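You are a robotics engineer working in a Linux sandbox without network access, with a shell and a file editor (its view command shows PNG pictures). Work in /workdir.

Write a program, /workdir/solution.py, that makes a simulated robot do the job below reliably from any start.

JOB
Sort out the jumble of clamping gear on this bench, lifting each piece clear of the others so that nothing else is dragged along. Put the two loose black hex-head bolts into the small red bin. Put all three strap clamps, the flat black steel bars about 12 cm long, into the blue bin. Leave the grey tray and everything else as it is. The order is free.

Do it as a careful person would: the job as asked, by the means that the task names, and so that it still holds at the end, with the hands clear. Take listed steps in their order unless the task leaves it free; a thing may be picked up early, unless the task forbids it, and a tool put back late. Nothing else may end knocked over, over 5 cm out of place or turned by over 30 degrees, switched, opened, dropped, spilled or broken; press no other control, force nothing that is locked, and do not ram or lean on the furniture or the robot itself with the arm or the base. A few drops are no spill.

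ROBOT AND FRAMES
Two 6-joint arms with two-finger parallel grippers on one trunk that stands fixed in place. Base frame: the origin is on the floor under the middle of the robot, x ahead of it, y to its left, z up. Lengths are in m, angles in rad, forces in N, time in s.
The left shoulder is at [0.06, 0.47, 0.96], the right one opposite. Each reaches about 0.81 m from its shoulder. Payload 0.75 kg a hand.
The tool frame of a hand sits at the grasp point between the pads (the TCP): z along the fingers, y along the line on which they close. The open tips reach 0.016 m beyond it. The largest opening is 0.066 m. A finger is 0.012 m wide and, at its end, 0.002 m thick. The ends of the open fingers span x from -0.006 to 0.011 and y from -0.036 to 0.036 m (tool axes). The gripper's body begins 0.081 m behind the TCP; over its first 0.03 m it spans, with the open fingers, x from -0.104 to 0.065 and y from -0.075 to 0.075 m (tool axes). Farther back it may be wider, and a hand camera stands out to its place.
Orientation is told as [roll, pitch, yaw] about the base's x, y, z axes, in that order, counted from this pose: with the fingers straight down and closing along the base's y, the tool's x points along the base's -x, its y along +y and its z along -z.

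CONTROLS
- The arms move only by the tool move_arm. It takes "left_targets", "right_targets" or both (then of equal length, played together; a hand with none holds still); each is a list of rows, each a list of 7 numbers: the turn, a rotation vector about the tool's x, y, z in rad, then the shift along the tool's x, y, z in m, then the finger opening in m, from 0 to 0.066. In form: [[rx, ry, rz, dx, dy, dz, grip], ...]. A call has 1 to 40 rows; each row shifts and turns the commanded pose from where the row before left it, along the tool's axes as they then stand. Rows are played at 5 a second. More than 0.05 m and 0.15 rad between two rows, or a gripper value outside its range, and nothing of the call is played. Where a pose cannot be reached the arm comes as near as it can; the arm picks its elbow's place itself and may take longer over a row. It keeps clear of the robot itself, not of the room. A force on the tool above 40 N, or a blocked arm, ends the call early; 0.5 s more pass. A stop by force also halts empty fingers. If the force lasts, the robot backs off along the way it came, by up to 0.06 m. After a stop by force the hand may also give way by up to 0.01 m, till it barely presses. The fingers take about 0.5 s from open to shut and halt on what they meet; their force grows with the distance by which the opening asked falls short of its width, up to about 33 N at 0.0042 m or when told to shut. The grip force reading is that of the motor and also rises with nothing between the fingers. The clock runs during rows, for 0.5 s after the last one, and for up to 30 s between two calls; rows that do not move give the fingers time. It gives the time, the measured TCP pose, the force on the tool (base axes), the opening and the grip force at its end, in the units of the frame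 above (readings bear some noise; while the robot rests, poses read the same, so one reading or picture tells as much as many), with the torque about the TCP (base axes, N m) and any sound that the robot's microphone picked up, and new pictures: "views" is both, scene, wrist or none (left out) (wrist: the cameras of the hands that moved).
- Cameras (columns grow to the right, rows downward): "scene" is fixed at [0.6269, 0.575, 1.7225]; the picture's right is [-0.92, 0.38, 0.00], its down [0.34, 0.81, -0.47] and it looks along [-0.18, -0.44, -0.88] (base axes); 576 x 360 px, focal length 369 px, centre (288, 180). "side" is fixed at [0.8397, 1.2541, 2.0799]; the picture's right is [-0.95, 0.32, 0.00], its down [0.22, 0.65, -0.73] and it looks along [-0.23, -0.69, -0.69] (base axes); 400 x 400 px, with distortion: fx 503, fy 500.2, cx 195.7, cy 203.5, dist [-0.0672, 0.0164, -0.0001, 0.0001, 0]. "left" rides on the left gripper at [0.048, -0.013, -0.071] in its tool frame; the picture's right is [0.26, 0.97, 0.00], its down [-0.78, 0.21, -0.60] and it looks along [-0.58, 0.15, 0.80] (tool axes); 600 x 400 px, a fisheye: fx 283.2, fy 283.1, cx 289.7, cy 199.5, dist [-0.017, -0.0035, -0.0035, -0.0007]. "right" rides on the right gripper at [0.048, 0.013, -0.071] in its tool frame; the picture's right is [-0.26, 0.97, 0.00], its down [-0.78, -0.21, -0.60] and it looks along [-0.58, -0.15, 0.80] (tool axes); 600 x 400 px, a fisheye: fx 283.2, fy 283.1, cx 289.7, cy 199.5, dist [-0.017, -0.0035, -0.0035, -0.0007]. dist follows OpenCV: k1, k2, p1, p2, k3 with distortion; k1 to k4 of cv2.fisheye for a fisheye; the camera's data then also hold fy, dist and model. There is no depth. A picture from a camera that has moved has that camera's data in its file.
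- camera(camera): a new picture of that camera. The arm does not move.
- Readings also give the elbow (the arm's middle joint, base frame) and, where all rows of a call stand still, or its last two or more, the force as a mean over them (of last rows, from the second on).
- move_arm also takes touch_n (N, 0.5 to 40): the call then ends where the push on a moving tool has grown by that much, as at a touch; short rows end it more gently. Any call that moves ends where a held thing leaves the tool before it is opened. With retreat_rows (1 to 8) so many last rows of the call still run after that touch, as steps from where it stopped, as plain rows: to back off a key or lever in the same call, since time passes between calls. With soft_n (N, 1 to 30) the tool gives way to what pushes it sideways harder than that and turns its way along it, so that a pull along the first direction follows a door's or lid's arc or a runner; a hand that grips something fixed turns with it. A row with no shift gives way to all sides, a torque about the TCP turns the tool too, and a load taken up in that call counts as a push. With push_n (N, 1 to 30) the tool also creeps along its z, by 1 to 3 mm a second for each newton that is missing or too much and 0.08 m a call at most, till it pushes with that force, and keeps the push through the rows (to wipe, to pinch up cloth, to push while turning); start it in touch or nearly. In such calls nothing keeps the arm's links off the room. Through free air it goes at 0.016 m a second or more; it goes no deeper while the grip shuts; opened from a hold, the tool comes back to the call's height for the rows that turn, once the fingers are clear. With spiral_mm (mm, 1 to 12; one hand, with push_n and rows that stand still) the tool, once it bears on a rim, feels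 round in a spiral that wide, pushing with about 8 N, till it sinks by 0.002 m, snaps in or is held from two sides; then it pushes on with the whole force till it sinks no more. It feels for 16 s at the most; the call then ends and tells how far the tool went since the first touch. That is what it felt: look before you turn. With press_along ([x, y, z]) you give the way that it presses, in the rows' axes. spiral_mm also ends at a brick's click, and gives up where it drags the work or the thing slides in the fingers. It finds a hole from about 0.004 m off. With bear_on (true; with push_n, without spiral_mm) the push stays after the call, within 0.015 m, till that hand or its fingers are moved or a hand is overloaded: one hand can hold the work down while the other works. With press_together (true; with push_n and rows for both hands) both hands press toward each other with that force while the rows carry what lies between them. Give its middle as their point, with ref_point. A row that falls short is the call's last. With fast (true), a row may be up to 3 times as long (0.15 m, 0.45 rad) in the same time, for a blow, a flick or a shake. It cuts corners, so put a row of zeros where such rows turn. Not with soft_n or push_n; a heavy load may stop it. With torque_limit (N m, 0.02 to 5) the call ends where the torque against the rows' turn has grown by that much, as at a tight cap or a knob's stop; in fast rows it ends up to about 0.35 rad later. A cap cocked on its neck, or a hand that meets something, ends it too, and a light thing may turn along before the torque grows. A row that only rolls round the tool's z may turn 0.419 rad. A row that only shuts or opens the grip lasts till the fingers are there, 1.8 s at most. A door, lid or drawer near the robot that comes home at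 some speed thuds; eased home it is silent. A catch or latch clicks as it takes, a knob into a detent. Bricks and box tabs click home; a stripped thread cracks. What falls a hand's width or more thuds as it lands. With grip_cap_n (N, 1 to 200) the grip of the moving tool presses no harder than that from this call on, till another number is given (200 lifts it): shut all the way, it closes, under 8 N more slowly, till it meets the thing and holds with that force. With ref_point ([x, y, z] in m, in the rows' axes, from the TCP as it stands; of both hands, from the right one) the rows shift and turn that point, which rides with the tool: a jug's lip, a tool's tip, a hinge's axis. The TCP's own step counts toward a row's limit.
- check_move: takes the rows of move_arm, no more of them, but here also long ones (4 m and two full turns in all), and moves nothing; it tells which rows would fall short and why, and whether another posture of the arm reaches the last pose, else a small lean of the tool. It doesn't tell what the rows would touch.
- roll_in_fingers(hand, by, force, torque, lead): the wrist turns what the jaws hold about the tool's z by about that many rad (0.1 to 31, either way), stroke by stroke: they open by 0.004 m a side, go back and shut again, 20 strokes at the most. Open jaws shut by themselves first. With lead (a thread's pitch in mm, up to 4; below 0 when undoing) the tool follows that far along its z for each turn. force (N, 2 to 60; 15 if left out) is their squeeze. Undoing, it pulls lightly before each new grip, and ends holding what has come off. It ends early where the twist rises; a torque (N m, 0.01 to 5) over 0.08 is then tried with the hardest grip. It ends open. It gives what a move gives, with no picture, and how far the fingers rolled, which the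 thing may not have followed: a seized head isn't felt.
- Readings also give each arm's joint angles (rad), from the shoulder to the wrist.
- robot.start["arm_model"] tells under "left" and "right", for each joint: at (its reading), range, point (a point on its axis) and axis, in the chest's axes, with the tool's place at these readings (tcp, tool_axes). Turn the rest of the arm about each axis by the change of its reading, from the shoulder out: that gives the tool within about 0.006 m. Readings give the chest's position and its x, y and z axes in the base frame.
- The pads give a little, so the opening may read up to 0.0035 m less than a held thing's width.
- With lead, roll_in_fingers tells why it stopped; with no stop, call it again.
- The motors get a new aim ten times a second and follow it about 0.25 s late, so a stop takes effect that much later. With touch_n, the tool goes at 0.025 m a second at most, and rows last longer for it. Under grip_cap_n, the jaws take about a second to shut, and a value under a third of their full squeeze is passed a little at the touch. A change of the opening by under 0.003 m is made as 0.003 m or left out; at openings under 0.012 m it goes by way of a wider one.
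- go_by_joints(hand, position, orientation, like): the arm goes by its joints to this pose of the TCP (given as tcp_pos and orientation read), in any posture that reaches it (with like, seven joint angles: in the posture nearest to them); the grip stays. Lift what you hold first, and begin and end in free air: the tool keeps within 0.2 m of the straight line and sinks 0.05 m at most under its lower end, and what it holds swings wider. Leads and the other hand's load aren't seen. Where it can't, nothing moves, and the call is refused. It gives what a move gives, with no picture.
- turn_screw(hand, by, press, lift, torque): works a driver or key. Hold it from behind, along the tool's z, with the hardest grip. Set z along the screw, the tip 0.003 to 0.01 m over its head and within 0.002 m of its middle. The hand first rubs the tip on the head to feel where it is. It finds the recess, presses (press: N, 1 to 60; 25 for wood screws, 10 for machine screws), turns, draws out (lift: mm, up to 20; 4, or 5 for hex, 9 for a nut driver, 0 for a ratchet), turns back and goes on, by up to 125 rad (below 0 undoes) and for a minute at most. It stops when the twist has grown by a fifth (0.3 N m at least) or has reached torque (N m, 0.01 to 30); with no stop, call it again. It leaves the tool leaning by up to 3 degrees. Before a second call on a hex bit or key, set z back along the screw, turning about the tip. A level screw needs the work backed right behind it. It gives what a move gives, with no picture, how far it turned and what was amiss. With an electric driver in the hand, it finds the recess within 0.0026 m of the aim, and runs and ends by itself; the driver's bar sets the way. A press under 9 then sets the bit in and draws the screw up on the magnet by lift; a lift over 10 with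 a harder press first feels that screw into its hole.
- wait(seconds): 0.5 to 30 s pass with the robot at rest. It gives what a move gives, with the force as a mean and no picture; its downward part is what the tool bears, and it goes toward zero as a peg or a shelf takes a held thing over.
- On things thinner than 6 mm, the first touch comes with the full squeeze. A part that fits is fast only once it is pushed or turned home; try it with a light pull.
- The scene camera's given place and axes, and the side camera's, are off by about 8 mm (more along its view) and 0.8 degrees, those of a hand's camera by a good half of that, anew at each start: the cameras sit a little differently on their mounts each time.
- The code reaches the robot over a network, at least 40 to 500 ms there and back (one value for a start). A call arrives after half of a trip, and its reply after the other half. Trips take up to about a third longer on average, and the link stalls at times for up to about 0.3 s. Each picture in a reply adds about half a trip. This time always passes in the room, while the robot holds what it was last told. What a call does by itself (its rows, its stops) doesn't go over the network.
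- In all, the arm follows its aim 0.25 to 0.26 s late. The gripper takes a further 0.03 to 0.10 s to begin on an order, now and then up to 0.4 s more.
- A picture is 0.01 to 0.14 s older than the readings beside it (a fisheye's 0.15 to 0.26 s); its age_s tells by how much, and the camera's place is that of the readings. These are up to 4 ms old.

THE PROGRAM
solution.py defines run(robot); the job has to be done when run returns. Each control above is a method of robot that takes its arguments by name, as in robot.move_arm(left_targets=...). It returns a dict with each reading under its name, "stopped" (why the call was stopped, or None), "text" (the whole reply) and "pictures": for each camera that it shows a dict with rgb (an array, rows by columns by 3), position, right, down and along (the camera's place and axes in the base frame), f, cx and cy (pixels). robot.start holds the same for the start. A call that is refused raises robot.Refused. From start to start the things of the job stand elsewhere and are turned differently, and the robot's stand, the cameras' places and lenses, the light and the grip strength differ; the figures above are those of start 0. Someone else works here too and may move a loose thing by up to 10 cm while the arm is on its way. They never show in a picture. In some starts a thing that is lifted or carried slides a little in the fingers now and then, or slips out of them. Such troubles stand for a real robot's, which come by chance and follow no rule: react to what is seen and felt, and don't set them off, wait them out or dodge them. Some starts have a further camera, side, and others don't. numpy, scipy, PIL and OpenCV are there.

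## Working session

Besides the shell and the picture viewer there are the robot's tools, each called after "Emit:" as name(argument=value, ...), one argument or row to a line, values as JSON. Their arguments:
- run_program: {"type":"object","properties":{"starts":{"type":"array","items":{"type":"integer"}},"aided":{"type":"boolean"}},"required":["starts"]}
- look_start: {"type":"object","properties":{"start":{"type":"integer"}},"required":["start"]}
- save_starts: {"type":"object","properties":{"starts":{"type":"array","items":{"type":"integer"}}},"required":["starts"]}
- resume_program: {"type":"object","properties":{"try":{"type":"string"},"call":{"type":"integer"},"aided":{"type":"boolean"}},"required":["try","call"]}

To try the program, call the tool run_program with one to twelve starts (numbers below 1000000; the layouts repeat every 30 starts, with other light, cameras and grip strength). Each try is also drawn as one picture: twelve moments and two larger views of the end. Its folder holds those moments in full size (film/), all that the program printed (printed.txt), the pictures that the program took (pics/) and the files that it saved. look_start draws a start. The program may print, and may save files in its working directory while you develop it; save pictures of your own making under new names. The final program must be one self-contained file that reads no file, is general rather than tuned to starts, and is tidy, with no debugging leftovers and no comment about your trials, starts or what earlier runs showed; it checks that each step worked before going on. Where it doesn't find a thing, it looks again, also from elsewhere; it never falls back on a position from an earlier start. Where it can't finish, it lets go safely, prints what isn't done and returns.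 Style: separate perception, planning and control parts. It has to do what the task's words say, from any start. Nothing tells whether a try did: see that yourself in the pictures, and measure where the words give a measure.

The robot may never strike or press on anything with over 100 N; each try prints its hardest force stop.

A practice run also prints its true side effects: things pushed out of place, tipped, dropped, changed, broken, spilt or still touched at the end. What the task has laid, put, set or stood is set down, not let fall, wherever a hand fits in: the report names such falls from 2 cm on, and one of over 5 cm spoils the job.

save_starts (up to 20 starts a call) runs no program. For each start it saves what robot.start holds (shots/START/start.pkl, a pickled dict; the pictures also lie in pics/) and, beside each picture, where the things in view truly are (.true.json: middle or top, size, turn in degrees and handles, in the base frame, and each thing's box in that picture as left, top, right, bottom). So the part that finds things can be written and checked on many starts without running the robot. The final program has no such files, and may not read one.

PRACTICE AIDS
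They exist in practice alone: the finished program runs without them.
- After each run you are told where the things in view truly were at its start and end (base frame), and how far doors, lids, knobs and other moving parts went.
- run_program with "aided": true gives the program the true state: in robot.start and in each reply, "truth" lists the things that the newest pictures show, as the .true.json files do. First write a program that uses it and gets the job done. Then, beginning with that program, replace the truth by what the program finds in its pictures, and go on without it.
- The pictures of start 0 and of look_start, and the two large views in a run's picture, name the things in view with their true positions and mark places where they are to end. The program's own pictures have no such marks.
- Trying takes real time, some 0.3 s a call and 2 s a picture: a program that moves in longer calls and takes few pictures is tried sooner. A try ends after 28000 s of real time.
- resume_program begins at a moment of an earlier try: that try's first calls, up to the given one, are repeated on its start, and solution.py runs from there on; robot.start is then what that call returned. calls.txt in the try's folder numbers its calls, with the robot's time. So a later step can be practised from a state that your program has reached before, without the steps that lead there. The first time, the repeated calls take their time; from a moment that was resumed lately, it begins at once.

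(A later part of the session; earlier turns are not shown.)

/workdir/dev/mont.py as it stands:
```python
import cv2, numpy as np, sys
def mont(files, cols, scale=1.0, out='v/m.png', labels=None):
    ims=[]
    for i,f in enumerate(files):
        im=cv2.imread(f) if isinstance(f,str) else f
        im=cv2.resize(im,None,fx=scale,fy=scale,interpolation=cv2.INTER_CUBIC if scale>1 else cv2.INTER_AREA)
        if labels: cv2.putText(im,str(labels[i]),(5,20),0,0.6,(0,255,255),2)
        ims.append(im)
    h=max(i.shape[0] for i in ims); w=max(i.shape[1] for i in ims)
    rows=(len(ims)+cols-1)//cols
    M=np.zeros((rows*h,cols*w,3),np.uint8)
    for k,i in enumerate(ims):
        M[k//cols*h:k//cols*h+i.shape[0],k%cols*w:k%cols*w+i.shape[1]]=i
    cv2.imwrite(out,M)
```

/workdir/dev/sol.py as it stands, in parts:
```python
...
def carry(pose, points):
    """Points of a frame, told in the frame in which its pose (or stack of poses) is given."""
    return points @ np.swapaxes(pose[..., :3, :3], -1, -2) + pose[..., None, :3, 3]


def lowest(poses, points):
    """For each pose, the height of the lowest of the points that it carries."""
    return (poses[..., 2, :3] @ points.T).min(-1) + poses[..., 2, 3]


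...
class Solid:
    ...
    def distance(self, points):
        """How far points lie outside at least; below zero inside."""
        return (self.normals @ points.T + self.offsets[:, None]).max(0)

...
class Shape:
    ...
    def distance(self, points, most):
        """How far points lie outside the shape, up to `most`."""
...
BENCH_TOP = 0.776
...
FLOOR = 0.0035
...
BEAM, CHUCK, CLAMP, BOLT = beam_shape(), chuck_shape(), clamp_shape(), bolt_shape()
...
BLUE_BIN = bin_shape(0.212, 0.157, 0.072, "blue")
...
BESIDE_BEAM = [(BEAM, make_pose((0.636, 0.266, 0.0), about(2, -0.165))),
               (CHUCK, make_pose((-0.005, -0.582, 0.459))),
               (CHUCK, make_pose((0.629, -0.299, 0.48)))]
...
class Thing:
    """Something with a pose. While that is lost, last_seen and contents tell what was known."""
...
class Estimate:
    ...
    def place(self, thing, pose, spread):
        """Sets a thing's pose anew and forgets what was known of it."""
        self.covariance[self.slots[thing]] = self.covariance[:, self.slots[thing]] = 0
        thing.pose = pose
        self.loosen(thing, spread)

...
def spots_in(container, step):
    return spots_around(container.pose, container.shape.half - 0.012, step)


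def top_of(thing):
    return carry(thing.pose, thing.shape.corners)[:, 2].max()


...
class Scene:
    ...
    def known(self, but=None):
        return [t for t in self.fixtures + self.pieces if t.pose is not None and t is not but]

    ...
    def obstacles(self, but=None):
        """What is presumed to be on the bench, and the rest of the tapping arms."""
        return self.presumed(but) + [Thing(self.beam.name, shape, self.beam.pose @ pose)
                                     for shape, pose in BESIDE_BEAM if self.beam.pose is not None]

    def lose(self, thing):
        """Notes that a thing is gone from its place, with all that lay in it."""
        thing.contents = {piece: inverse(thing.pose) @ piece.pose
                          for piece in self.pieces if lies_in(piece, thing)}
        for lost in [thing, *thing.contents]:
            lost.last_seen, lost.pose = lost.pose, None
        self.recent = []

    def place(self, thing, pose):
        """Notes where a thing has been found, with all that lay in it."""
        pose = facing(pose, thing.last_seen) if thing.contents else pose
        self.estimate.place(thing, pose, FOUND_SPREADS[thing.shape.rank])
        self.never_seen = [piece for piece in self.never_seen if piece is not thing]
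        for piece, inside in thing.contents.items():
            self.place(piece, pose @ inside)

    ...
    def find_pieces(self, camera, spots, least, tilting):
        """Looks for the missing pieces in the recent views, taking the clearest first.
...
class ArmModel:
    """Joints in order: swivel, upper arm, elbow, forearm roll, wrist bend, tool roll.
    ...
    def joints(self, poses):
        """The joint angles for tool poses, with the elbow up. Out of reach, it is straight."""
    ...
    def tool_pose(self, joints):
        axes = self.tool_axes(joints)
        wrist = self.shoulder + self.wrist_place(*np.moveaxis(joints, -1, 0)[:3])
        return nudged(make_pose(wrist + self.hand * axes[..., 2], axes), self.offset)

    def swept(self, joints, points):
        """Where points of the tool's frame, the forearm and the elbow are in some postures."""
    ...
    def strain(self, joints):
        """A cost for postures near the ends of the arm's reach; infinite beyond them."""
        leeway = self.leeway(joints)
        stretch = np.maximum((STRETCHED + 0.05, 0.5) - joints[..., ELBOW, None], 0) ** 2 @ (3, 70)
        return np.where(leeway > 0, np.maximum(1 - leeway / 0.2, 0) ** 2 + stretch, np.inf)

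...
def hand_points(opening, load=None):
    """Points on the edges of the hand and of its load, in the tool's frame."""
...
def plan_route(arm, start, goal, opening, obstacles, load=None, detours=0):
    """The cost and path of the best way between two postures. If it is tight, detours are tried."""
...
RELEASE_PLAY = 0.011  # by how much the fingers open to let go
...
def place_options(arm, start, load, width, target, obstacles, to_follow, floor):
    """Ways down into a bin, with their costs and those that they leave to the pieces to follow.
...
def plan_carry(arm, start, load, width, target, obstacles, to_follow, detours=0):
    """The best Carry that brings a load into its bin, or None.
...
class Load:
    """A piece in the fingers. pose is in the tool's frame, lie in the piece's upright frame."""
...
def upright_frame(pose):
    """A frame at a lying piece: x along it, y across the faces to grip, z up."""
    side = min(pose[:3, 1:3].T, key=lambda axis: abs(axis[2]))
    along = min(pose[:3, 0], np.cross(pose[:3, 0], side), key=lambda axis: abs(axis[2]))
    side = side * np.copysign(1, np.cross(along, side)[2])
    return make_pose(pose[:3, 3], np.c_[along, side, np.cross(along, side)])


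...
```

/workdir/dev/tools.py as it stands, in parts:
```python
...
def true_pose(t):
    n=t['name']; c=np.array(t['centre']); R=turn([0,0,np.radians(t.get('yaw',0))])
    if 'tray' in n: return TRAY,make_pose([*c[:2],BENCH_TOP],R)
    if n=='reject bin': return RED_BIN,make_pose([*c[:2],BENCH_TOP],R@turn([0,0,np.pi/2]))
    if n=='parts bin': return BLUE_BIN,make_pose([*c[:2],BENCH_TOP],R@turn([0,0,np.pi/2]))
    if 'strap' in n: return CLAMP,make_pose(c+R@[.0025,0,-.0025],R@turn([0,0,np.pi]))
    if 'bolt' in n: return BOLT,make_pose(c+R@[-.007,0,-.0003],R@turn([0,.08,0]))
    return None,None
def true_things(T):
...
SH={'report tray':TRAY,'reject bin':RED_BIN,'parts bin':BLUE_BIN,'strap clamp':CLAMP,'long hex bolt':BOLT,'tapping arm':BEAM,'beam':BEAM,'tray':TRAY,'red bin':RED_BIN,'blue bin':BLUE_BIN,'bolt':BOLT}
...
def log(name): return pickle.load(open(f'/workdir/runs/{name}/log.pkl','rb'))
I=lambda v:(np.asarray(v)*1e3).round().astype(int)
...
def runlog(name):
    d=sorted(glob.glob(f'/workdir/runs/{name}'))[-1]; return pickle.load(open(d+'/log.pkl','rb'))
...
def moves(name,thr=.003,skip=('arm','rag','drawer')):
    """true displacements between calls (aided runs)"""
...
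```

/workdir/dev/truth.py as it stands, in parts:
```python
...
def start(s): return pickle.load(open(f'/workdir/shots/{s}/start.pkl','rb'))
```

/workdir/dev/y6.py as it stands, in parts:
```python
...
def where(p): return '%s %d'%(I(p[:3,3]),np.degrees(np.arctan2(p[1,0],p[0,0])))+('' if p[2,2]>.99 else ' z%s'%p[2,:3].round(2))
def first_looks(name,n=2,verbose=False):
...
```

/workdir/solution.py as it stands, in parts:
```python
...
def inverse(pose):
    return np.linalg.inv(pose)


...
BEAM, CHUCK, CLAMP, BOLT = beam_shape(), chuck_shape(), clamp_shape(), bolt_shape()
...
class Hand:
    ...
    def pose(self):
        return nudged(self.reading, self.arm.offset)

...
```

```bash
cd /workdir && cp dev/safe_053.py solution.py; grep -n -E "DELIVER|STOP|SETBACK|TAKE|carry|PLACE s|FIXT" runs/059_start275/out.txt | cut -c1-150 | head -50; export OMP_NUM_THREADS=1; PYTHONPATH=dev:$PYTHONPATH python3 - <<'E'
from tools import *
L,C=runlog('059_start275')
for i,e in enumerate(L):
    if e['load'] and 'clamp' in e['load'][0]:
        T=[t for t in true_things(C[e['call']][2]['truth']) if t.shape is CLAMP]
        t=min(T,key=lambda t:np.linalg.norm(t.pose[:3,3]-e['pose'][:3,3]))
        p=e['load'][1]
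        print(i,'c',e['call'],'load est',I(p[:3,3]),'pitch %.2f'%np.arcsin(p[2,0]),'true(approx)',I((inverse(e['pose'])@t.pose)[:3,3]),'w',e['width'])
moves('059_start275')
E
```

```text
1:FIXTURES ['[390 -93 776] -119', '[302  39 776] 89', '[594 273 776] -175', '[ 346 -195  776] 24'] 17s
18:PLACE s2 [336  72 796] 89
20:PLACE s1 [325 150 796] 177
22:PLACE s0 [273  72 796] 89
24:TAKE s2 [336  72 796] 89 cost 0.9 [44 21  0] lean [ 0.52 -0.12]
28:PLACE s1 [320 148 797] 174
31:PLACE s1 [324 147 797] -3
36:DELIVER blue bin
38:      carry 13.5 to [575 270 797] 113
41:      carry 18.6 to [568 270 797] 164
44:      carry 21.5 to [594 310 797] 164
47:      carry 32.3 to [537 265 803] 104
50:      carry 8.2 to [575 270 797] 104
57:PLACE s2 [577 268 796] 104
60:TAKE s0 [272  73 796] 89 cost 0.8 [44 21  0] lean [0.52 0.12]
65:PLACE s1 [317 147 797] -5
66:PLACE s1 [330 146 797] 175
73:DELIVER blue bin
75:      carry 11.0 to [617 273 803] 113
80:      carry 10.7 to [617 273 803] 113
84:      carry 7.4 to [618 275 803] 113
90:PLACE s0 [623 272 796] 113
100:PLACE s1 [318 149 796] 0
101:TAKE s1 [318 149 796] 0 cost 4.3 [32  7 17] lean [0.61 0.  ]
114:PLACE s1 [322 127 796] 0
116:TAKE s1 [322 127 796] 0 cost 0.3 [41 21  0] lean [0.43 0.  ]
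124:DELIVER blue bin
126:      carry 10.8 to [535 273 803] -66
130:PLACE s2 [577 265 796] 105
132:      carry 12.0 to [536 272 803] -66
136:      carry 10.1 to [536 272 803] -75
139:      carry 10.5 to [536 272 802] -76
145:PLACE s1 [547 270 796] -75
149:PLACE s2 [574 267 796] 107
152:TAKE b4 [274 -30 790] -120 cost 2.1 [27 14  0] lean [0.08 0.2 ]
160:DELIVER red bin
162:      carry 3.4 to [ 369 -192  791] 123
165:      carry 3.5 to [ 370 -191  791] 133
168:      carry 2.3 to [ 370 -191  791] 133
178:TAKE b3 [333 -22 790] -70 cost 2.4 [27 14  0] lean [0.18 0.39]
186:DELIVER red bin
188:      carry 2.8 to [ 323 -197  791] -76
191:      carry 1.9 to [ 323 -197  791] -76
194:      carry 1.5 to [ 324 -197  791] -85
197:      carry 0.7 to [ 324 -197  791] -85
4 c 16 load est [ 0  1 15] pitch -0.56 true(approx) [ 0 -4 13] w 0.0197
5 c 18 load est [ 1 -1 20] pitch -0.43 true(approx) [ 4 -5 20] w 0.0197
6 c 21 load est [ 2  0 22] pitch -0.51 true(approx) [ 7 -2 23] w 0.0197
7 c 23 load est [-1  1 24] pitch -0.51 true(approx) [ 5 -3 23] w 0.0197
8 c 26 load est [ 0  1 25] pitch -0.56 true(approx) [ 1 -3 23] w 0.0197
12 c 44 load est [-1  0 14] pitch -0.56 true(approx) [ 0 -6 12] w 0.0197
13 c 46 load est [-1  0 16] pitch -0.55 true(approx) [ 2 -6 16] w 0.0197
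14 c 48 load est [-1  0 16] pitch -0.55 true(approx) [ 1 -2 19] w 0.0197
22 c 83 load est [-1  1 15] pitch 0.44 true(approx) [ 4  1 16] w 0.0197
23 c 86 load est [-1  0 17] pitch 0.42 true(approx) [-2 -5 21] w 0.0197
24 c 88 load est [ 0  0 20] pitch 0.48 true(approx) [-2 -1 22] w 0.0197
25 c 90 load est [ 0  0 20] pitch 0.47 true(approx) [-2 -1 21] w 0.0197
 c96 move parts bin [-5  0  0]
```

```bash
cd /workdir && md5sum solution.py; cat dev/z6.py; cat src/20_models.py
```

```text
adf6174de389988a3a9eaa586a7bc153  solution.py
"""z6.py run pics... : replays bin pictures of a clean run, searching for clamps after those marked +"""
from y6 import *
import os
if os.environ.get('VAR'): exec(open('var.py').read().replace('#SET',os.environ['VAR']),sol.__dict__)
name=sys.argv[1]; job,w,look,fs=first_looks(name); sc=job.scene
_c=Search.candidates
def cand(s,*a,**k):
    f=_c(s,*a,**k)
    if s.shape is not BOLT: print('   cand',len(s.views),'; '.join('%.2f %s'%(a,where(p)) for a,p in f[:3]))
    return f if s.shape is not BOLT else []
Search.candidates=cand
ims=[]
for a in sys.argv[2:]:
    w=look(a[:3]+'_left',.044 if 'n' in a else .066)
    if '+' in a: sc.find_pieces(w.camera,spots_in(sc.blue_bin,BOLT.step),.45,False)
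    print(a,where(sc.blue_bin.pose),I(w.camera.offset),'%.2f'%sc.support(sc.blue_bin,w.camera.view),[t.pose is not None and where(t.pose)+' %.2f'%sc.support(t,w.camera.view) for t in sc.clamps])
    if 's' in a: sc.stir(sc.blue_bin.pose[:3,3])
    if 'v' in a: ims.append(np.clip(draw(w.camera.view,sc.known(),1.5)[:420,150:750]*1.5,0,255).astype(np.uint8))
if ims: cv2.imwrite('/workdir/v/e%s.png'%name[-3:],np.vstack([np.hstack(ims[:2]),np.hstack(ims[2:4])]))
# --------------------------------------------------------------------------------------
# Shapes of the things and of the hand
# --------------------------------------------------------------------------------------

BENCH_TOP = 0.776
WALL = 0.0034  # from a bin's outline to its inner face
LIP = 0.0038  # how far its rim stands out
FLOOR = 0.0035
FULL_OPENING = 0.066
GRIP_POINT = np.array([0.003, 0.0, 0.009])  # the middle of the pads, in the tool's frame


def prism(profile, ys):
    """The corners of a profile in the x-z plane, drawn out along y."""
    return [(x, y, z) for x, z in profile for y in ys]


def ring(radius, count, phase=0.0):
    angles = phase + np.arange(count) * 2 * np.pi / count
    return radius * np.c_[np.cos(angles), np.sin(angles)]


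def rectangle(half_x, half_y):
    """Each side's two ends and its outward normal, at height zero."""
    corners = np.array([(1, -1, 0), (1, 1, 0), (-1, 1, 0), (-1, -1, 0)]) * [half_x, half_y, 0]
    return [(a, b, unit(a + b)) for a, b in zip(corners, np.roll(corners, -1, 0))]


def bin_shape(length, width, height, tint):
    """An open box, with its origin under the middle of its floor.

    from_inside and from_outside are the box with the room on the other side of its walls filled.
    """
    x, y, top = length / 2, width / 2, height * UP
    solids, edges = [box((-x + WALL, x - WALL), (-y + WALL, y - WALL), (-0.002, 0.001))], []
    for (a, b, out), (c, d, _), (e, f, _) in zip(
            *(rectangle(x - inset, y - inset) for inset in (-LIP, WALL, 0.001))):
        solids.append([c, d, e, f] + [corner + top for corner in (a, b, c, d)])
        back = unit(a - b)
        edges += [(a + top, b + top, UP, out), (c + top, d + top, UP, UP), (e, f, out, -UP),
                  (e, e + top, out, back), (c + FLOOR * UP, d + FLOOR * UP, -out, -out)]
    shape = Shape(solids, length / 22, tint, edges)
    shape.half, shape.height = np.array([x, y]), height
    shape.rank, shape.step, shape.yaw_range = CONTAINER, 0.008 + length / 20, (0, np.pi)
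    shape.core = box((-0.88, 0.88), (-0.85, 0.85), (0.15, 0.9)) * (x, y, height)
    banks = [[corner + end for corner in (c, d, 2 * c, 2 * d) for end in (top, -top)]
             for c, d, _ in rectangle(x - WALL, y - WALL)]
    shape.from_inside = Shape(solids[:1] + banks, 0.1)
    shape.from_outside = Shape([shape.corners], 0.1)
    return shape


def beam_shape():
    """A tapping arm's white beam, along x, with its origin on the bench under its free end."""
    def column(*levels):
        return [(x - 0.6, y, z) for radius, z in levels for x, y in ring(radius, 12)]

    def body(part):
        return [(x, side * y, z) for x, y, top in part for side in (-1, 1) for z in (0.249, top)]

    stations = [(-0.646, 0.012, 0.364), (-0.633, 0.033, 0.364), (-0.612, 0.046, 0.364),
                (-0.535, 0.046, 0.398), (-0.17, 0.046, 0.398), (-0.135, 0.043, 0.372),
                (-0.04, 0.04, 0.372), (-0.014, 0.028, 0.372), (-0.003, 0.01, 0.372)]
    solids = [body(stations[:6]), body(stations[5:]), column((0.07, 0.0), (0.07, 0.012)),
              column((0.041, 0.012), (0.028, 0.09)), column((0.021, 0.09), (0.021, 0.215))]
    edges = [(a, b, n, m) for corners in solids for a, b, n, m in Solid(corners).edges()
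             if not (a[0] == b[0] == stations[5][0] or 0 < a[2] == b[2] < 0.24)]
    face = np.array([0.0, -1.0, 0.0])
    screen = prism([(-0.536, 0.293), (-0.332, 0.293), (-0.332, 0.396), (-0.536, 0.396)], [-0.048])
    edges += [(a, b, face, face) for a, b in zip(screen, np.roll(screen, -1, 0))]
    shape = Shape(solids, 0.02, "light", edges)
    shape.polarity, shape.play = np.digitize(shape.points[:, 2], (0.09, 0.24)) - 1, 0.002
    shape.core = box(np.linspace(-0.61, -0.05, 9), [0.0], [0.275])
    shape.yaw_range = (0.5 * np.pi, 1.5 * np.pi)  # its column stands at the back
    keep_out = [(x * 1.02 + 0.007, side * (y + 0.007), z)
                for x, y, _ in stations for side in (-1, 1) for z in (0.242, 0.8)]
    shape.bulk, shape.margin = Shape([column((0.05, 0.0), (0.04, 0.24)), keep_out], 0.1), 0.027
    return shape


def chuck_shape():
    """The chuck and motor that hang from a tapping arm, with the origin at their lower end."""
    shape = Shape([[(x, y, z) for x, y in ring(0.045, 12) for z in (-0.02, 0.35)]], 0.1)
    shape.margin = 0.015
    return shape


def piece_shape(solids, spacing, attitudes):
    """A loose steel piece. Its waist is the part that the fingers take."""
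    shape = Shape(solids, spacing, "steel")
    heights = FLOOR - 0.0005 - (attitudes[:, 2] @ shape.corners.T).min(1)
    shape.rank, shape.step = PIECE, spacing + 0.002
    shape.lies = make_pose(np.outer(heights, UP), attitudes)
    return shape


def clamp_shape():
    """A strap clamp standing on its straight edge, nose along x, about its centre of mass."""
    profile = np.array([(-0.062, 0.0), (0.062, 0.0), (0.062, 0.0222), (0.0335, 0.0338),
                        (-0.0195, 0.0396), (-0.062, 0.034)]) - (-0.0025, 0.0175)
    attitudes = about(0, np.array([0.0, 0.5, -0.5]) * np.pi)
    shape = piece_shape([prism(profile, (-0.0095, 0.0095))], 0.005, attitudes)
    shape.core = box(np.linspace(-0.05, 0.055, 4), [0.0], (-0.009, 0.006))
    shape.waist, shape.heavy = box([0.0], (-0.01, 0.01), (-0.0175, 0.0203)), True
    return shape


def bolt_shape():
    """A hex-head bolt pointing along x, about its centre of mass."""
    head = [(x, y, z) for x in (-0.023, -0.013) for y, z in ring(0.0134, 6)]
    shank = [(x, y, z) for x in (-0.0135, 0.037) for y, z in ring(0.0075, 10)]
    shape = piece_shape([head, shank], 0.004, about(1, np.array([0.08, -np.pi / 2])))
    shape.core = np.vstack([box(np.linspace(-0.008, 0.032, 4), [0], [0]),
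                            box([-0.018], (-0.008, 0.008), [0])])
    shape.waist, shape.heavy = box((-0.027, 0.037), (-0.0075, 0.0075), (-0.005, 0.005)), False
    return shape


def finger_shape(opening):
    """Both fingers in the tool's frame, as the hand's camera sees them."""
    solids, edges = [], []
    for side in (-1, 1):
        def at(*points):
            return (np.array(points) * 1e-3 + (0, opening / 2, 0)) * (1, side, 1)

        tip_top, tip_low, tip_back = (8.3, 0.1, 15.7), (-1.2, -0.3, 14.8), (7.8, 1.6, 17.1)
        knee, knee_back, heel = (18.4, 6.1, -38.6), (19, 24.8, -38), (-24.5, 6.2, -49.9)
        window = (2, 1.7, -2.2)
        face = (0, -side, -0.1)
        edges += [(*at(tip_top, tip_low), face, (0, 0, 1)),
                  (*at(tip_low, heel), face, (-1, 0, 0.3)),
                  (*at(tip_back, knee_back), (1, 0, 0), (0, side, 0.4)),
                  (*at(tip_top, knee), face, face),
                  (*at(window, (10.6, 6.1, -45.5)), face, face),
                  (*at(window, (-17.2, 6.9, -56.3)), face, face)]
        shoulder = [(19, -39), (27, -47), (28, -55), (24, -62), (-28, -62), (-26, -50)]
        solids += [at(tip_top, tip_low, tip_back, knee, knee_back, heel, (-24, 28, -50)),
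                   at(*prism(shoulder, (6, 31))),
                   at(*box((-28, 23), (7, 40), (-62, -90)))]
    return Shape(solids, 0.003, "dark", edges)


def hand_shape():
    """The rail, both cameras and the wrist, in the tool's frame."""
    camera = [(0.039, -0.077), (0.055, -0.066), (0.065, -0.081), (0.049, -0.093)]
    spare_camera = [(-0.04, -0.115), (-0.102, -0.095), (-0.112, -0.117), (-0.075, -0.135),
                    (-0.04, -0.13)]
    return Shape([box((-0.04, 0.02), (-0.06, 0.06), (-0.081, -0.125)),
                  prism(spare_camera, (-0.022, 0.022)),
                  prism(camera, (-0.024, 0.024)),
                  box((-0.03, 0.03), (-0.035, 0.035), (-0.125, -0.225))], 0.011)


HAND = hand_shape()
FINGER = Shape([solid.corners for solid in finger_shape(0.0).solids[3:]], 0.009)
BEAM, CHUCK, CLAMP, BOLT = beam_shape(), chuck_shape(), clamp_shape(), bolt_shape()
TRAY = bin_shape(0.252, 0.182, 0.035, "grey")
RED_BIN = bin_shape(0.132, 0.102, 0.060, "red")
BLUE_BIN = bin_shape(0.212, 0.157, 0.072, "blue")

# The bench bears a pair of tapping arms. These are their other parts, in the first beam's frame.
BESIDE_BEAM = [(BEAM, make_pose((0.636, 0.266, 0.0), about(2, -0.165))),
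               (CHUCK, make_pose((-0.005, -0.582, 0.459))),
               (CHUCK, make_pose((0.629, -0.299, 0.48)))]
```

```bash
cd /workdir && cat dev/y6.py; python3 -c "
import json; print(json.load(open('/workdir/runs/058_start275/pics/101_left.json')))"; ls dev/shots 2>/dev/null | head -3; ls shots | wc -l; cat dev/truth.py | head -20
```

```text
"""perception of a clean run's first looks, from its pics folder: y6.py run"""
from tools import *
import sol,json,os
from PIL import Image
def where(p): return '%s %d'%(I(p[:3,3]),np.degrees(np.arctan2(p[1,0],p[0,0])))+('' if p[2,2]>.99 else ' z%s'%p[2,:3].round(2))
def first_looks(name,n=2,verbose=False):
    D='/workdir/runs/%s/pics/'%name
    def pic(f): p=json.load(open(D+f+'.json')); p['rgb']=np.array(Image.open(D+f+'.png').convert('RGB')); return p
    class R:
        class Refused(Exception): pass
        start=dict(start(int(name.split('start')[1])%30))
    R.start['pictures']={c:pic('000_'+c) for c in ('scene','side','left','right') if os.path.exists(D+'000_%s.png'%c)}
    for s in ('left','right'):
        p=View(R.start['pictures'][s]).pose@inverse(inverse(read_pose(start(0),s))@View(start(0)['pictures'][s]).pose)
        R.start[s+'_tcp_pos']=p[:3,3]; R.start[s+'_orientation']=Rotation.from_matrix(p[:3,:3]@FINGERS_DOWN).as_euler('xyz')
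    job=Job(R()); job.find_fixtures(); W={w.hand.side:w for w in job.workers}
    nom={s:inverse(w.hand.reading)@View(R.start['pictures'][s]).pose for s,w in W.items()}
    def look(f,width=.066):
        s=f[4:]; w=W[s]; h=w.hand; p=pic(f); h.reading=View(p).pose@inverse(nom[s]); h.width=width; h.picture=lambda:p; w.look(); del h.picture; return w
    fs=[f[:-4] for f in sorted(os.listdir(D)) if f.endswith('png') and f[:3]!='000']
    for f in fs[:n]: w=look(f)
    return job,w,look,fs
if __name__=='__main__':
    job,w,look,fs=first_looks(sys.argv[1]); sc=job.scene
    _c=Search.candidates
    def cand(s,*a):
        f=_c(s,*a); print('   cand','; '.join('%.2f %s'%(a,where(p)) for a,p in f[:6])); return f
    Search.candidates=cand
    views=list(sc.recent)
    sc.find_pieces(w.camera,spots_in(sc.tray,BOLT.step),.5,False); print([t.pose is not None and where(t.pose) for t in sc.pieces])
    for f,wd in zip(fs[2:4],(.066,.044)): look(f,wd); views.append(w.camera.view); print(f,[t.pose is not None and where(t.pose)+' %.2f'%sc.support(t,w.camera.view) for t in sc.clamps])
    ims=[draw(v,sc.known(),1.5) for v in views]; cv2.imwrite('/workdir/v/a228.png',np.vstack([np.hstack(ims[:2]),np.hstack(ims[2:])]))
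{'position': [0.5826, 0.3137, 0.9773], 'right': [0.0578, -0.9879, 0.1441], 'down': [-0.9505, -0.0104, 0.3103], 'along': [-0.3051, -0.1549, -0.9397], 'f': 283.2, 'cx': 289.7, 'cy': 199.5, 'fy': 283.1, 'dist': [-0.017, -0.0035, -0.0035, -0.0007], 'model': 'fisheye', 'age_s': 0.186}
70
import json,glob,pickle
def truth(s):
    T={}
    for f in glob.glob(f'/workdir/shots/{s%30}/pics/*.true.json'):
        for t in json.load(open(f))['things']:
            T[(t['name'],tuple(t['centre']))]=t
    return [T[k] for k in sorted(T)]
def start(s): return pickle.load(open(f'/workdir/shots/{s}/start.pkl','rb'))
```

```bash
cd /workdir && export OMP_NUM_THREADS=1 && cat > dev/z13.py <<'E'
"""z13.py: state of 058_start275 with the third clamp over the bin -> dev/s275.pkl"""
from y6 import *
job,w,look,fs=first_looks('058_start275',0); sc=job.scene
print([where(t.pose) for t in sc.fixtures])
for f in ('016','019'): w=look(f+'_left')
for c,(x,y,a) in zip(sc.clamps,((.622,.271,-65),(.575,.269,-67))):
    sc.place(c,true_pose(dict(name='strap',centre=(x,y,.799),yaw=a))[1])
for f in ('087','089'): w=look(f+'_left',.044 if f=='089' else .066)
sc.find_pieces(w.camera,spots_in(sc.tray,BOLT.step),.5,False); print([t.pose is not None and where(t.pose) for t in sc.pieces])
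c=sc.clamps[2]; h=w.hand; frame=upright_frame(c.pose); lie=inverse(frame)@c.pose; cp=c.pose; sc.lose(c); c.last_seen=None
p=inverse(h.pose)@cp; p[:3,3]=(0,0,.015); h.load=Load(c,p,lie); S=[]
for f in ('093','097','101','102','103','107','110'):
    look(f+'_left',.0197); h.joints=h.motors.joints(h.reading); p=h.load.pose
    r=plan_carry(h.arm,h.joints,h.load,.0197,sc.blue_bin,sc.obstacles(),0,detours=60)
    print(f,'q',h.joints.round(2),'tcp',I(h.pose[:3,3]),'load',I(p[:3,3]),'pitch %.2f'%np.arcsin(p[2,0]),'low',I(lowest(h.pose@p,CLAMP.corners)-BENCH_TOP),where(sc.blue_bin.pose),'->',r and '%.1f %s'%(r.cost,where(h.arm.tool_pose(r.way_down[-1])@p)))
    S.append(dict(offset=h.arm.offset,joints=h.joints,load=p,lie=lie,things=[(t.name,t.pose) for t in sc.known()]))
pickle.dump(S,open('/workdir/dev/s275.pkl','wb'))
E
cd dev && python3 z13.py 2>&1 | cut -c1-220
```

```text
Traceback (most recent call last):
  File "/workdir/dev/z13.py", line 3, in <module>
    job,w,look,fs=first_looks('058_start275',0); sc=job.scene
                  ~~~~~~~~~~~^^^^^^^^^^^^^^^^^^
  File "/workdir/dev/y6.py", line 22, in first_looks
    return job,w,look,fs
               ^
UnboundLocalError: cannot access local variable 'w' where it is not associated with a value
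```

```bash
cd /workdir/dev && export OMP_NUM_THREADS=1 && sed -i "s/first_looks('058_start275',0)/first_looks('058_start275',2)/" z13.py && python3 z13.py 2>&1 | cut -c1-220
```

```text
['[389 -92 776] -119', '[302  40 776] 89', '[594 274 776] -175', '[ 345 -195  776] 24']
['[623 269 797] 115', '[576 267 797] 113', '[324 124 796] -1', False, '[334 -25 790] -70']
093 q [-1.1   0.62  1.54  0.39  1.09  1.82] tcp [310 127 857] load [ 0  0 15] pitch 0.44 low 41 [595 274 776] -175 -> 12.3 [534 271 803] -66
097 q [-0.23  0.64  1.29 -0.38  1.49 -2.3 ] tcp [442 300 923] load [-5  0 23] pitch 0.32 low 91 [595 274 776] -175 -> 25.4 [563 309 846] -15
101 q [-0.32  0.64  1.35 -0.01  0.8   3.  ] tcp [558 297 895] load [ 0 -1 25] pitch 0.32 low 76 [595 274 776] -175 -> 23.6 [562 310 843] -14
102 q [-0.32  0.64  1.35 -0.01  0.8   3.  ] tcp [560 297 895] load [ 0 -1 25] pitch 0.33 low 76 [600 275 776] -175 -> 24.1 [565 310 838] -14
103 q [-0.32  0.64  1.35 -0.01  0.8   3.  ] tcp [560 297 894] load [ 0 -1 25] pitch 0.34 low 76 [600 275 776] -175 -> 26.5 [565 310 838] -14
107 q [-0.32  0.64  1.35 -0.01  0.8   3.  ] tcp [560 297 893] load [ 0 -1 25] pitch 0.34 low 76 [600 275 776] -175 -> 31.3 [565 310 838] -14
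110 q [-0.84  0.64  1.19  0.24  1.76  2.4 ] tcp [359 207 956] load [-3  0 30] pitch 0.35 low 110 [600 275 776] -175 -> None
```

```bash
cd /workdir && export OMP_NUM_THREADS=1 && cat > dev/z14.py <<'E'
from tools import *
for d in sorted(glob.glob('/workdir/runs/0[1-9]*/log.pkl')):
    n=d.split('/')[-2]
    if int(n[:3])<18: continue
    try: L=pickle.load(open(d,'rb'))[0]
    except Exception: continue
    seqs=[]; prev=False
    for e in L:
        cur=bool(e.get('load')) and 'clamp' in e['load'][0]
        if cur:
            if not prev: seqs.append([])
            seqs[-1].append(int(round(e['load'][1][2,3]*1e3)))
        prev=cur
    if seqs: print(n[:3],n[9:],' | '.join(' '.join(map(str,s)) for s in seqs))
E
cd dev && python3 z14.py | cut -c1-130
```

```text
018 18 21 26 25 25 | 12 12 13 | 18 19 18 18
018 38 20 20 20 20 | 16 18 20 | 13 17 17
018 4 14 14 13 | 17 17 23 | 15 15 15
018 8 22 26 26 | 14 16 15 19 | 16 17 18
020 104 16 16 18 | 14 14 15 | 16 21 23
020 109 18 17 17 | 15 15 16 | 12 12 12 12
020 91 16 16 16 | 15 15 15 | 13 13 14
020 96 13 12 17 | 12 12 16 | 18 20 20
020 97 14 14 14 | 12 15 16 | 17 17 17
021 106 13 13 14 | 16 15 15 15 19 | 18 16 14 11
021 110 12 12 17 17 | 16 16 23 | 10 10 10
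021 111 14 14 14 | 14 15 15 | 16 16 16
021 113 14 | 14 14 14 | 17 16 16 | 13 14 21 21 24 35 36
021 129 15 15 14 | 15 15 14 | 16 18 17
021 95 15 15 15 | 15 13 17 | 14 15 14
026 114 15 14 14 | 15 20 20 | 16 16 17
026 115 12 17 17 | 13 16 16 16 17 | 15 17 17
026 116 12 12 17 17 | 14 14 13 | 15 16 17
026 125 14 14 14 | 13 14 14 | 15 15 14
026 159 14 13 14 | 15 15 16 | 25 25 26
031 209 13 15 15 | 14 14 14 | 15 17 17 18 17
032 208 15 15 15 | 14 14 16 | 15 16 16
032 209 13 14 17 | 14 15 15 | 17 16 21 20
037 228 20 20 20 | 16 16 16 | 16 15 16
041 228 14 13
043 233 12 14 15 | 16 15 16 | 14 14 15
048 229 11 12 14 | 13 14 14 | 10 9 9
048 232 15 14 18 | 16 16 19 | 18 29 31
048 233 10 12 12 | 13 12 13 | 17 16 16
051 245 14 14 14 | 15 15 15 | 14 14 14
052 244 12 12 12 | 16 15 15 | 14 14 14
052 245 14 15 15 | 16 15 16 | 15 14 14
052 247 13 14 14 | 14 14 14 | 17 17 18
052 248 16 16 16 | 13 16 16 | 19 19 19
052 249 14 14 14 | 17 18 18 | 15 15 15
052 250 16 16 17 | 13 15 16 | 17 17 17
055 256 12 13 12 13 | 15 14 15 15 | 16 16 16 15
055 258 19 21 20 | 15 14 15 14 | 13 14 14 13 13
059 275 15 20 22 24 25 | 14 16 16 | 15 17 20 20
```

```bash
cd /workdir && export OMP_NUM_THREADS=1 && cat > dev/z15.py <<'E'
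"""z15.py states...: cost break-down of the ways into the bin in the saved states of 275"""
from y6 import *
S=pickle.load(open('/workdir/dev/s275.pkl','rb'))
def state(k):
    s=S[k]; arm=ArmModel(start(5),'left'); arm.offset=s['offset']; T=[Thing(n,SH[n],p) for n,p in s['things']]
    O=T+[Thing('x',sh,T[0].pose@p) for sh,p in BESIDE_BEAM]
    return arm,s['joints'],Load(Thing('strap clamp',CLAMP),s['load'],s['lie']),next(t for t in T if t.shape is BLUE_BIN),O
if __name__=='__main__':
  for k in map(int,sys.argv[1:]):
    arm,q,load,tg,O=state(k); print('state',k,q.round(2))
    for floor in (BENCH_TOP+FLOOR,max(top_of(t) for t in O if t.shape is CLAMP)+.002):
        costs,lo,ways=place_options(arm,q,load,.0197,tg,O,0,floor); pts=hand_points(.0197+RELEASE_PLAY/2,load); P0=hand_points(.0197,load)
        for i in np.argsort(costs+lo)[:4]:
            w=ways[i]; sw=arm.swept(w,pts); c,route=plan_route(arm,q,w[0],.0197,O,load,0); rs=arm.swept(route,P0)
            gap=lambda s,sh:I(min(sh.distance(carry(inverse(t.pose),s),.05).min() for t in O if t.shape is sh))
            print('  fl %d cost %.1f lo %.1f'%(I(floor-BENCH_TOP),costs[i],lo[i]),where(arm.tool_pose(w[-1])@load.pose)[:18],'| gaps beam',gap(sw,BEAM),'bin',gap(sw,BLUE_BIN),'clamp',gap(sw,CLAMP),'strain %.1f'%arm.strain(w).max(),'| route %.1f'%c,'beam',gap(rs,BEAM),'bin',gap(rs,BLUE_BIN))
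E
cd dev && python3 z15.py 0 1 2 5 2>&1 | cut -c1-160
```

```text
state 0 [-1.1   0.62  1.54  0.39  1.09  1.82]
  fl 3 cost 7.9 lo 1.2 [533 272 797] -66 | gaps beam 11 bin -3 clamp 5 strain 0.0 | route 3.3 beam 10 bin 14
  fl 3 cost 8.2 lo 1.2 [534 271 803] -66 | gaps beam 12 bin -3 clamp 8 strain 0.0 | route 2.9 beam 12 bin 14
  fl 3 cost 8.2 lo 1.2 [533 272 797] -66 | gaps beam 11 bin -3 clamp 5 strain 0.0 | route 3.3 beam 10 bin 14
  fl 3 cost 8.3 lo 1.2 [533 272 797] -66 | gaps beam 13 bin -3 clamp 5 strain 0.0 | route 2.8 beam 13 bin 14
  fl 45 cost 2.1 lo 1.2 [560 310 838] -15 | gaps beam 18 bin 8 clamp 5 strain 0.5 | route 3.0 beam 12 bin 13
  fl 45 cost 2.1 lo 1.2 [561 297 838] -15 | gaps beam 17 bin 11 clamp 4 strain 0.3 | route 3.2 beam 10 bin 13
  fl 45 cost 2.3 lo 1.2 [561 310 845] -14 | gaps beam 18 bin 8 clamp 14 strain 0.3 | route 3.0 beam 12 bin 13
  fl 45 cost 2.4 lo 1.2 [561 309 844] -14 | gaps beam 18 bin 8 clamp 14 strain 0.4 | route 3.0 beam 12 bin 13
state 1 [-0.23  0.64  1.29 -0.38  1.49 -2.3 ]
  fl 3 cost 27.9 lo 1.2 [568 234 805] -14 | gaps beam 7 bin 2 clamp -9 strain 0.7 | route 3.5 beam 9 bin 14
  fl 3 cost 29.6 lo 1.2 [592 310 805] -5 | gaps beam 4 bin 0 clamp -7 strain 0.0 | route 19.4 beam 4 bin 13
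  fl 3 cost 31.7 lo 1.2 [568 246 805] -14 | gaps beam 9 bin 2 clamp -7 strain 0.4 | route 3.8 beam 9 bin 3
  fl 3 cost 32.2 lo 1.2 [568 246 805] -14 | gaps beam 2 bin 2 clamp -7 strain 0.5 | route 3.7 beam 9 bin 3
  fl 45 cost 5.5 lo 1.2 [560 309 838] -15 | gaps beam 12 bin 8 clamp 5 strain 0.8 | route 3.7 beam 9 bin 14
  fl 45 cost 5.5 lo 1.2 [563 309 846] -15 | gaps beam 12 bin 9 clamp 15 strain 0.7 | route 3.7 beam 9 bin 14
  fl 45 cost 5.5 lo 1.2 [563 309 847] -14  | gaps beam 12 bin 9 clamp 16 strain 0.5 | route 3.8 beam 8 bin 13
  fl 45 cost 5.8 lo 1.2 [560 309 838] -15 | gaps beam 9 bin 8 clamp 5 strain 0.8 | route 3.8 beam 9 bin 14
state 2 [-0.32  0.64  1.35 -0.01  0.8   3.  ]
  fl 3 cost 22.6 lo 0.6 [568 234 805] -14 | gaps beam 8 bin 2 clamp -7 strain 0.8 | route 4.2 beam 8 bin 10
  fl 3 cost 26.3 lo 0.6 [571 233 812] -14  | gaps beam 8 bin 2 clamp -7 strain 0.8 | route 4.2 beam 8 bin 10
  fl 3 cost 26.6 lo 0.6 [571 233 812] -14  | gaps beam 7 bin 2 clamp -7 strain 0.7 | route 4.3 beam 7 bin 10
  fl 3 cost 30.2 lo 0.3 [570 246 812] -14  | gaps beam 6 bin 2 clamp -8 strain 0.5 | route 10.2 beam 6 bin 10
  fl 45 cost 3.9 lo 0.5 [562 310 843] -14 | gaps beam 8 bin 9 clamp 12 strain 0.6 | route 4.2 beam 8 bin 10
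  fl 45 cost 4.0 lo 0.5 [562 309 843] -14 | gaps beam 9 bin 9 clamp 12 strain 0.8 | route 4.2 beam 8 bin 10
  fl 45 cost 4.2 lo 0.5 [562 310 843] -14 | gaps beam 8 bin 8 clamp 12 strain 0.6 | route 4.2 beam 8 bin 10
  fl 45 cost 4.3 lo 0.5 [562 309 843] -14 | gaps beam 9 bin 8 clamp 12 strain 0.8 | route 4.2 beam 8 bin 10
state 5 [-0.32  0.64  1.35 -0.01  0.8   3.  ]
  fl 3 cost 25.7 lo 0.6 [574 235 805] -14 | gaps beam 6 bin 2 clamp -7 strain 0.7 | route 9.7 beam 6 bin 5
  fl 3 cost 29.4 lo 0.4 [575 246 812] -14  | gaps beam 3 bin 2 clamp -6 strain 0.5 | route 25.3 beam 3 bin 8
  fl 3 cost 29.4 lo 0.6 [576 233 812] -14  | gaps beam 6 bin 2 clamp -9 strain 0.7 | route 8.5 beam 6 bin 8
  fl 3 cost 29.7 lo 0.6 [576 233 812] -14  | gaps beam 5 bin 2 clamp -9 strain 0.6 | route 11.2 beam 5 bin 5
  fl 45 cost 9.5 lo 0.6 [565 310 838] -14 | gaps beam 6 bin 8 clamp 5 strain 0.9 | route 6.2 beam 6 bin 8
  fl 45 cost 9.8 lo 0.6 [565 310 838] -14 | gaps beam 6 bin 8 clamp 5 strain 0.9 | route 6.2 beam 6 bin 8
  fl 45 cost 11.5 lo 0.6 [566 310 842] -14 | gaps beam 6 bin 8 clamp 11 strain 0.7 | route 8.3 beam 6 bin 8
  fl 45 cost 11.6 lo 0.6 [571 272 846] -14 | gaps beam 6 bin 11 clamp 11 strain 0.8 | route 7.6 beam 6 bin 8
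```

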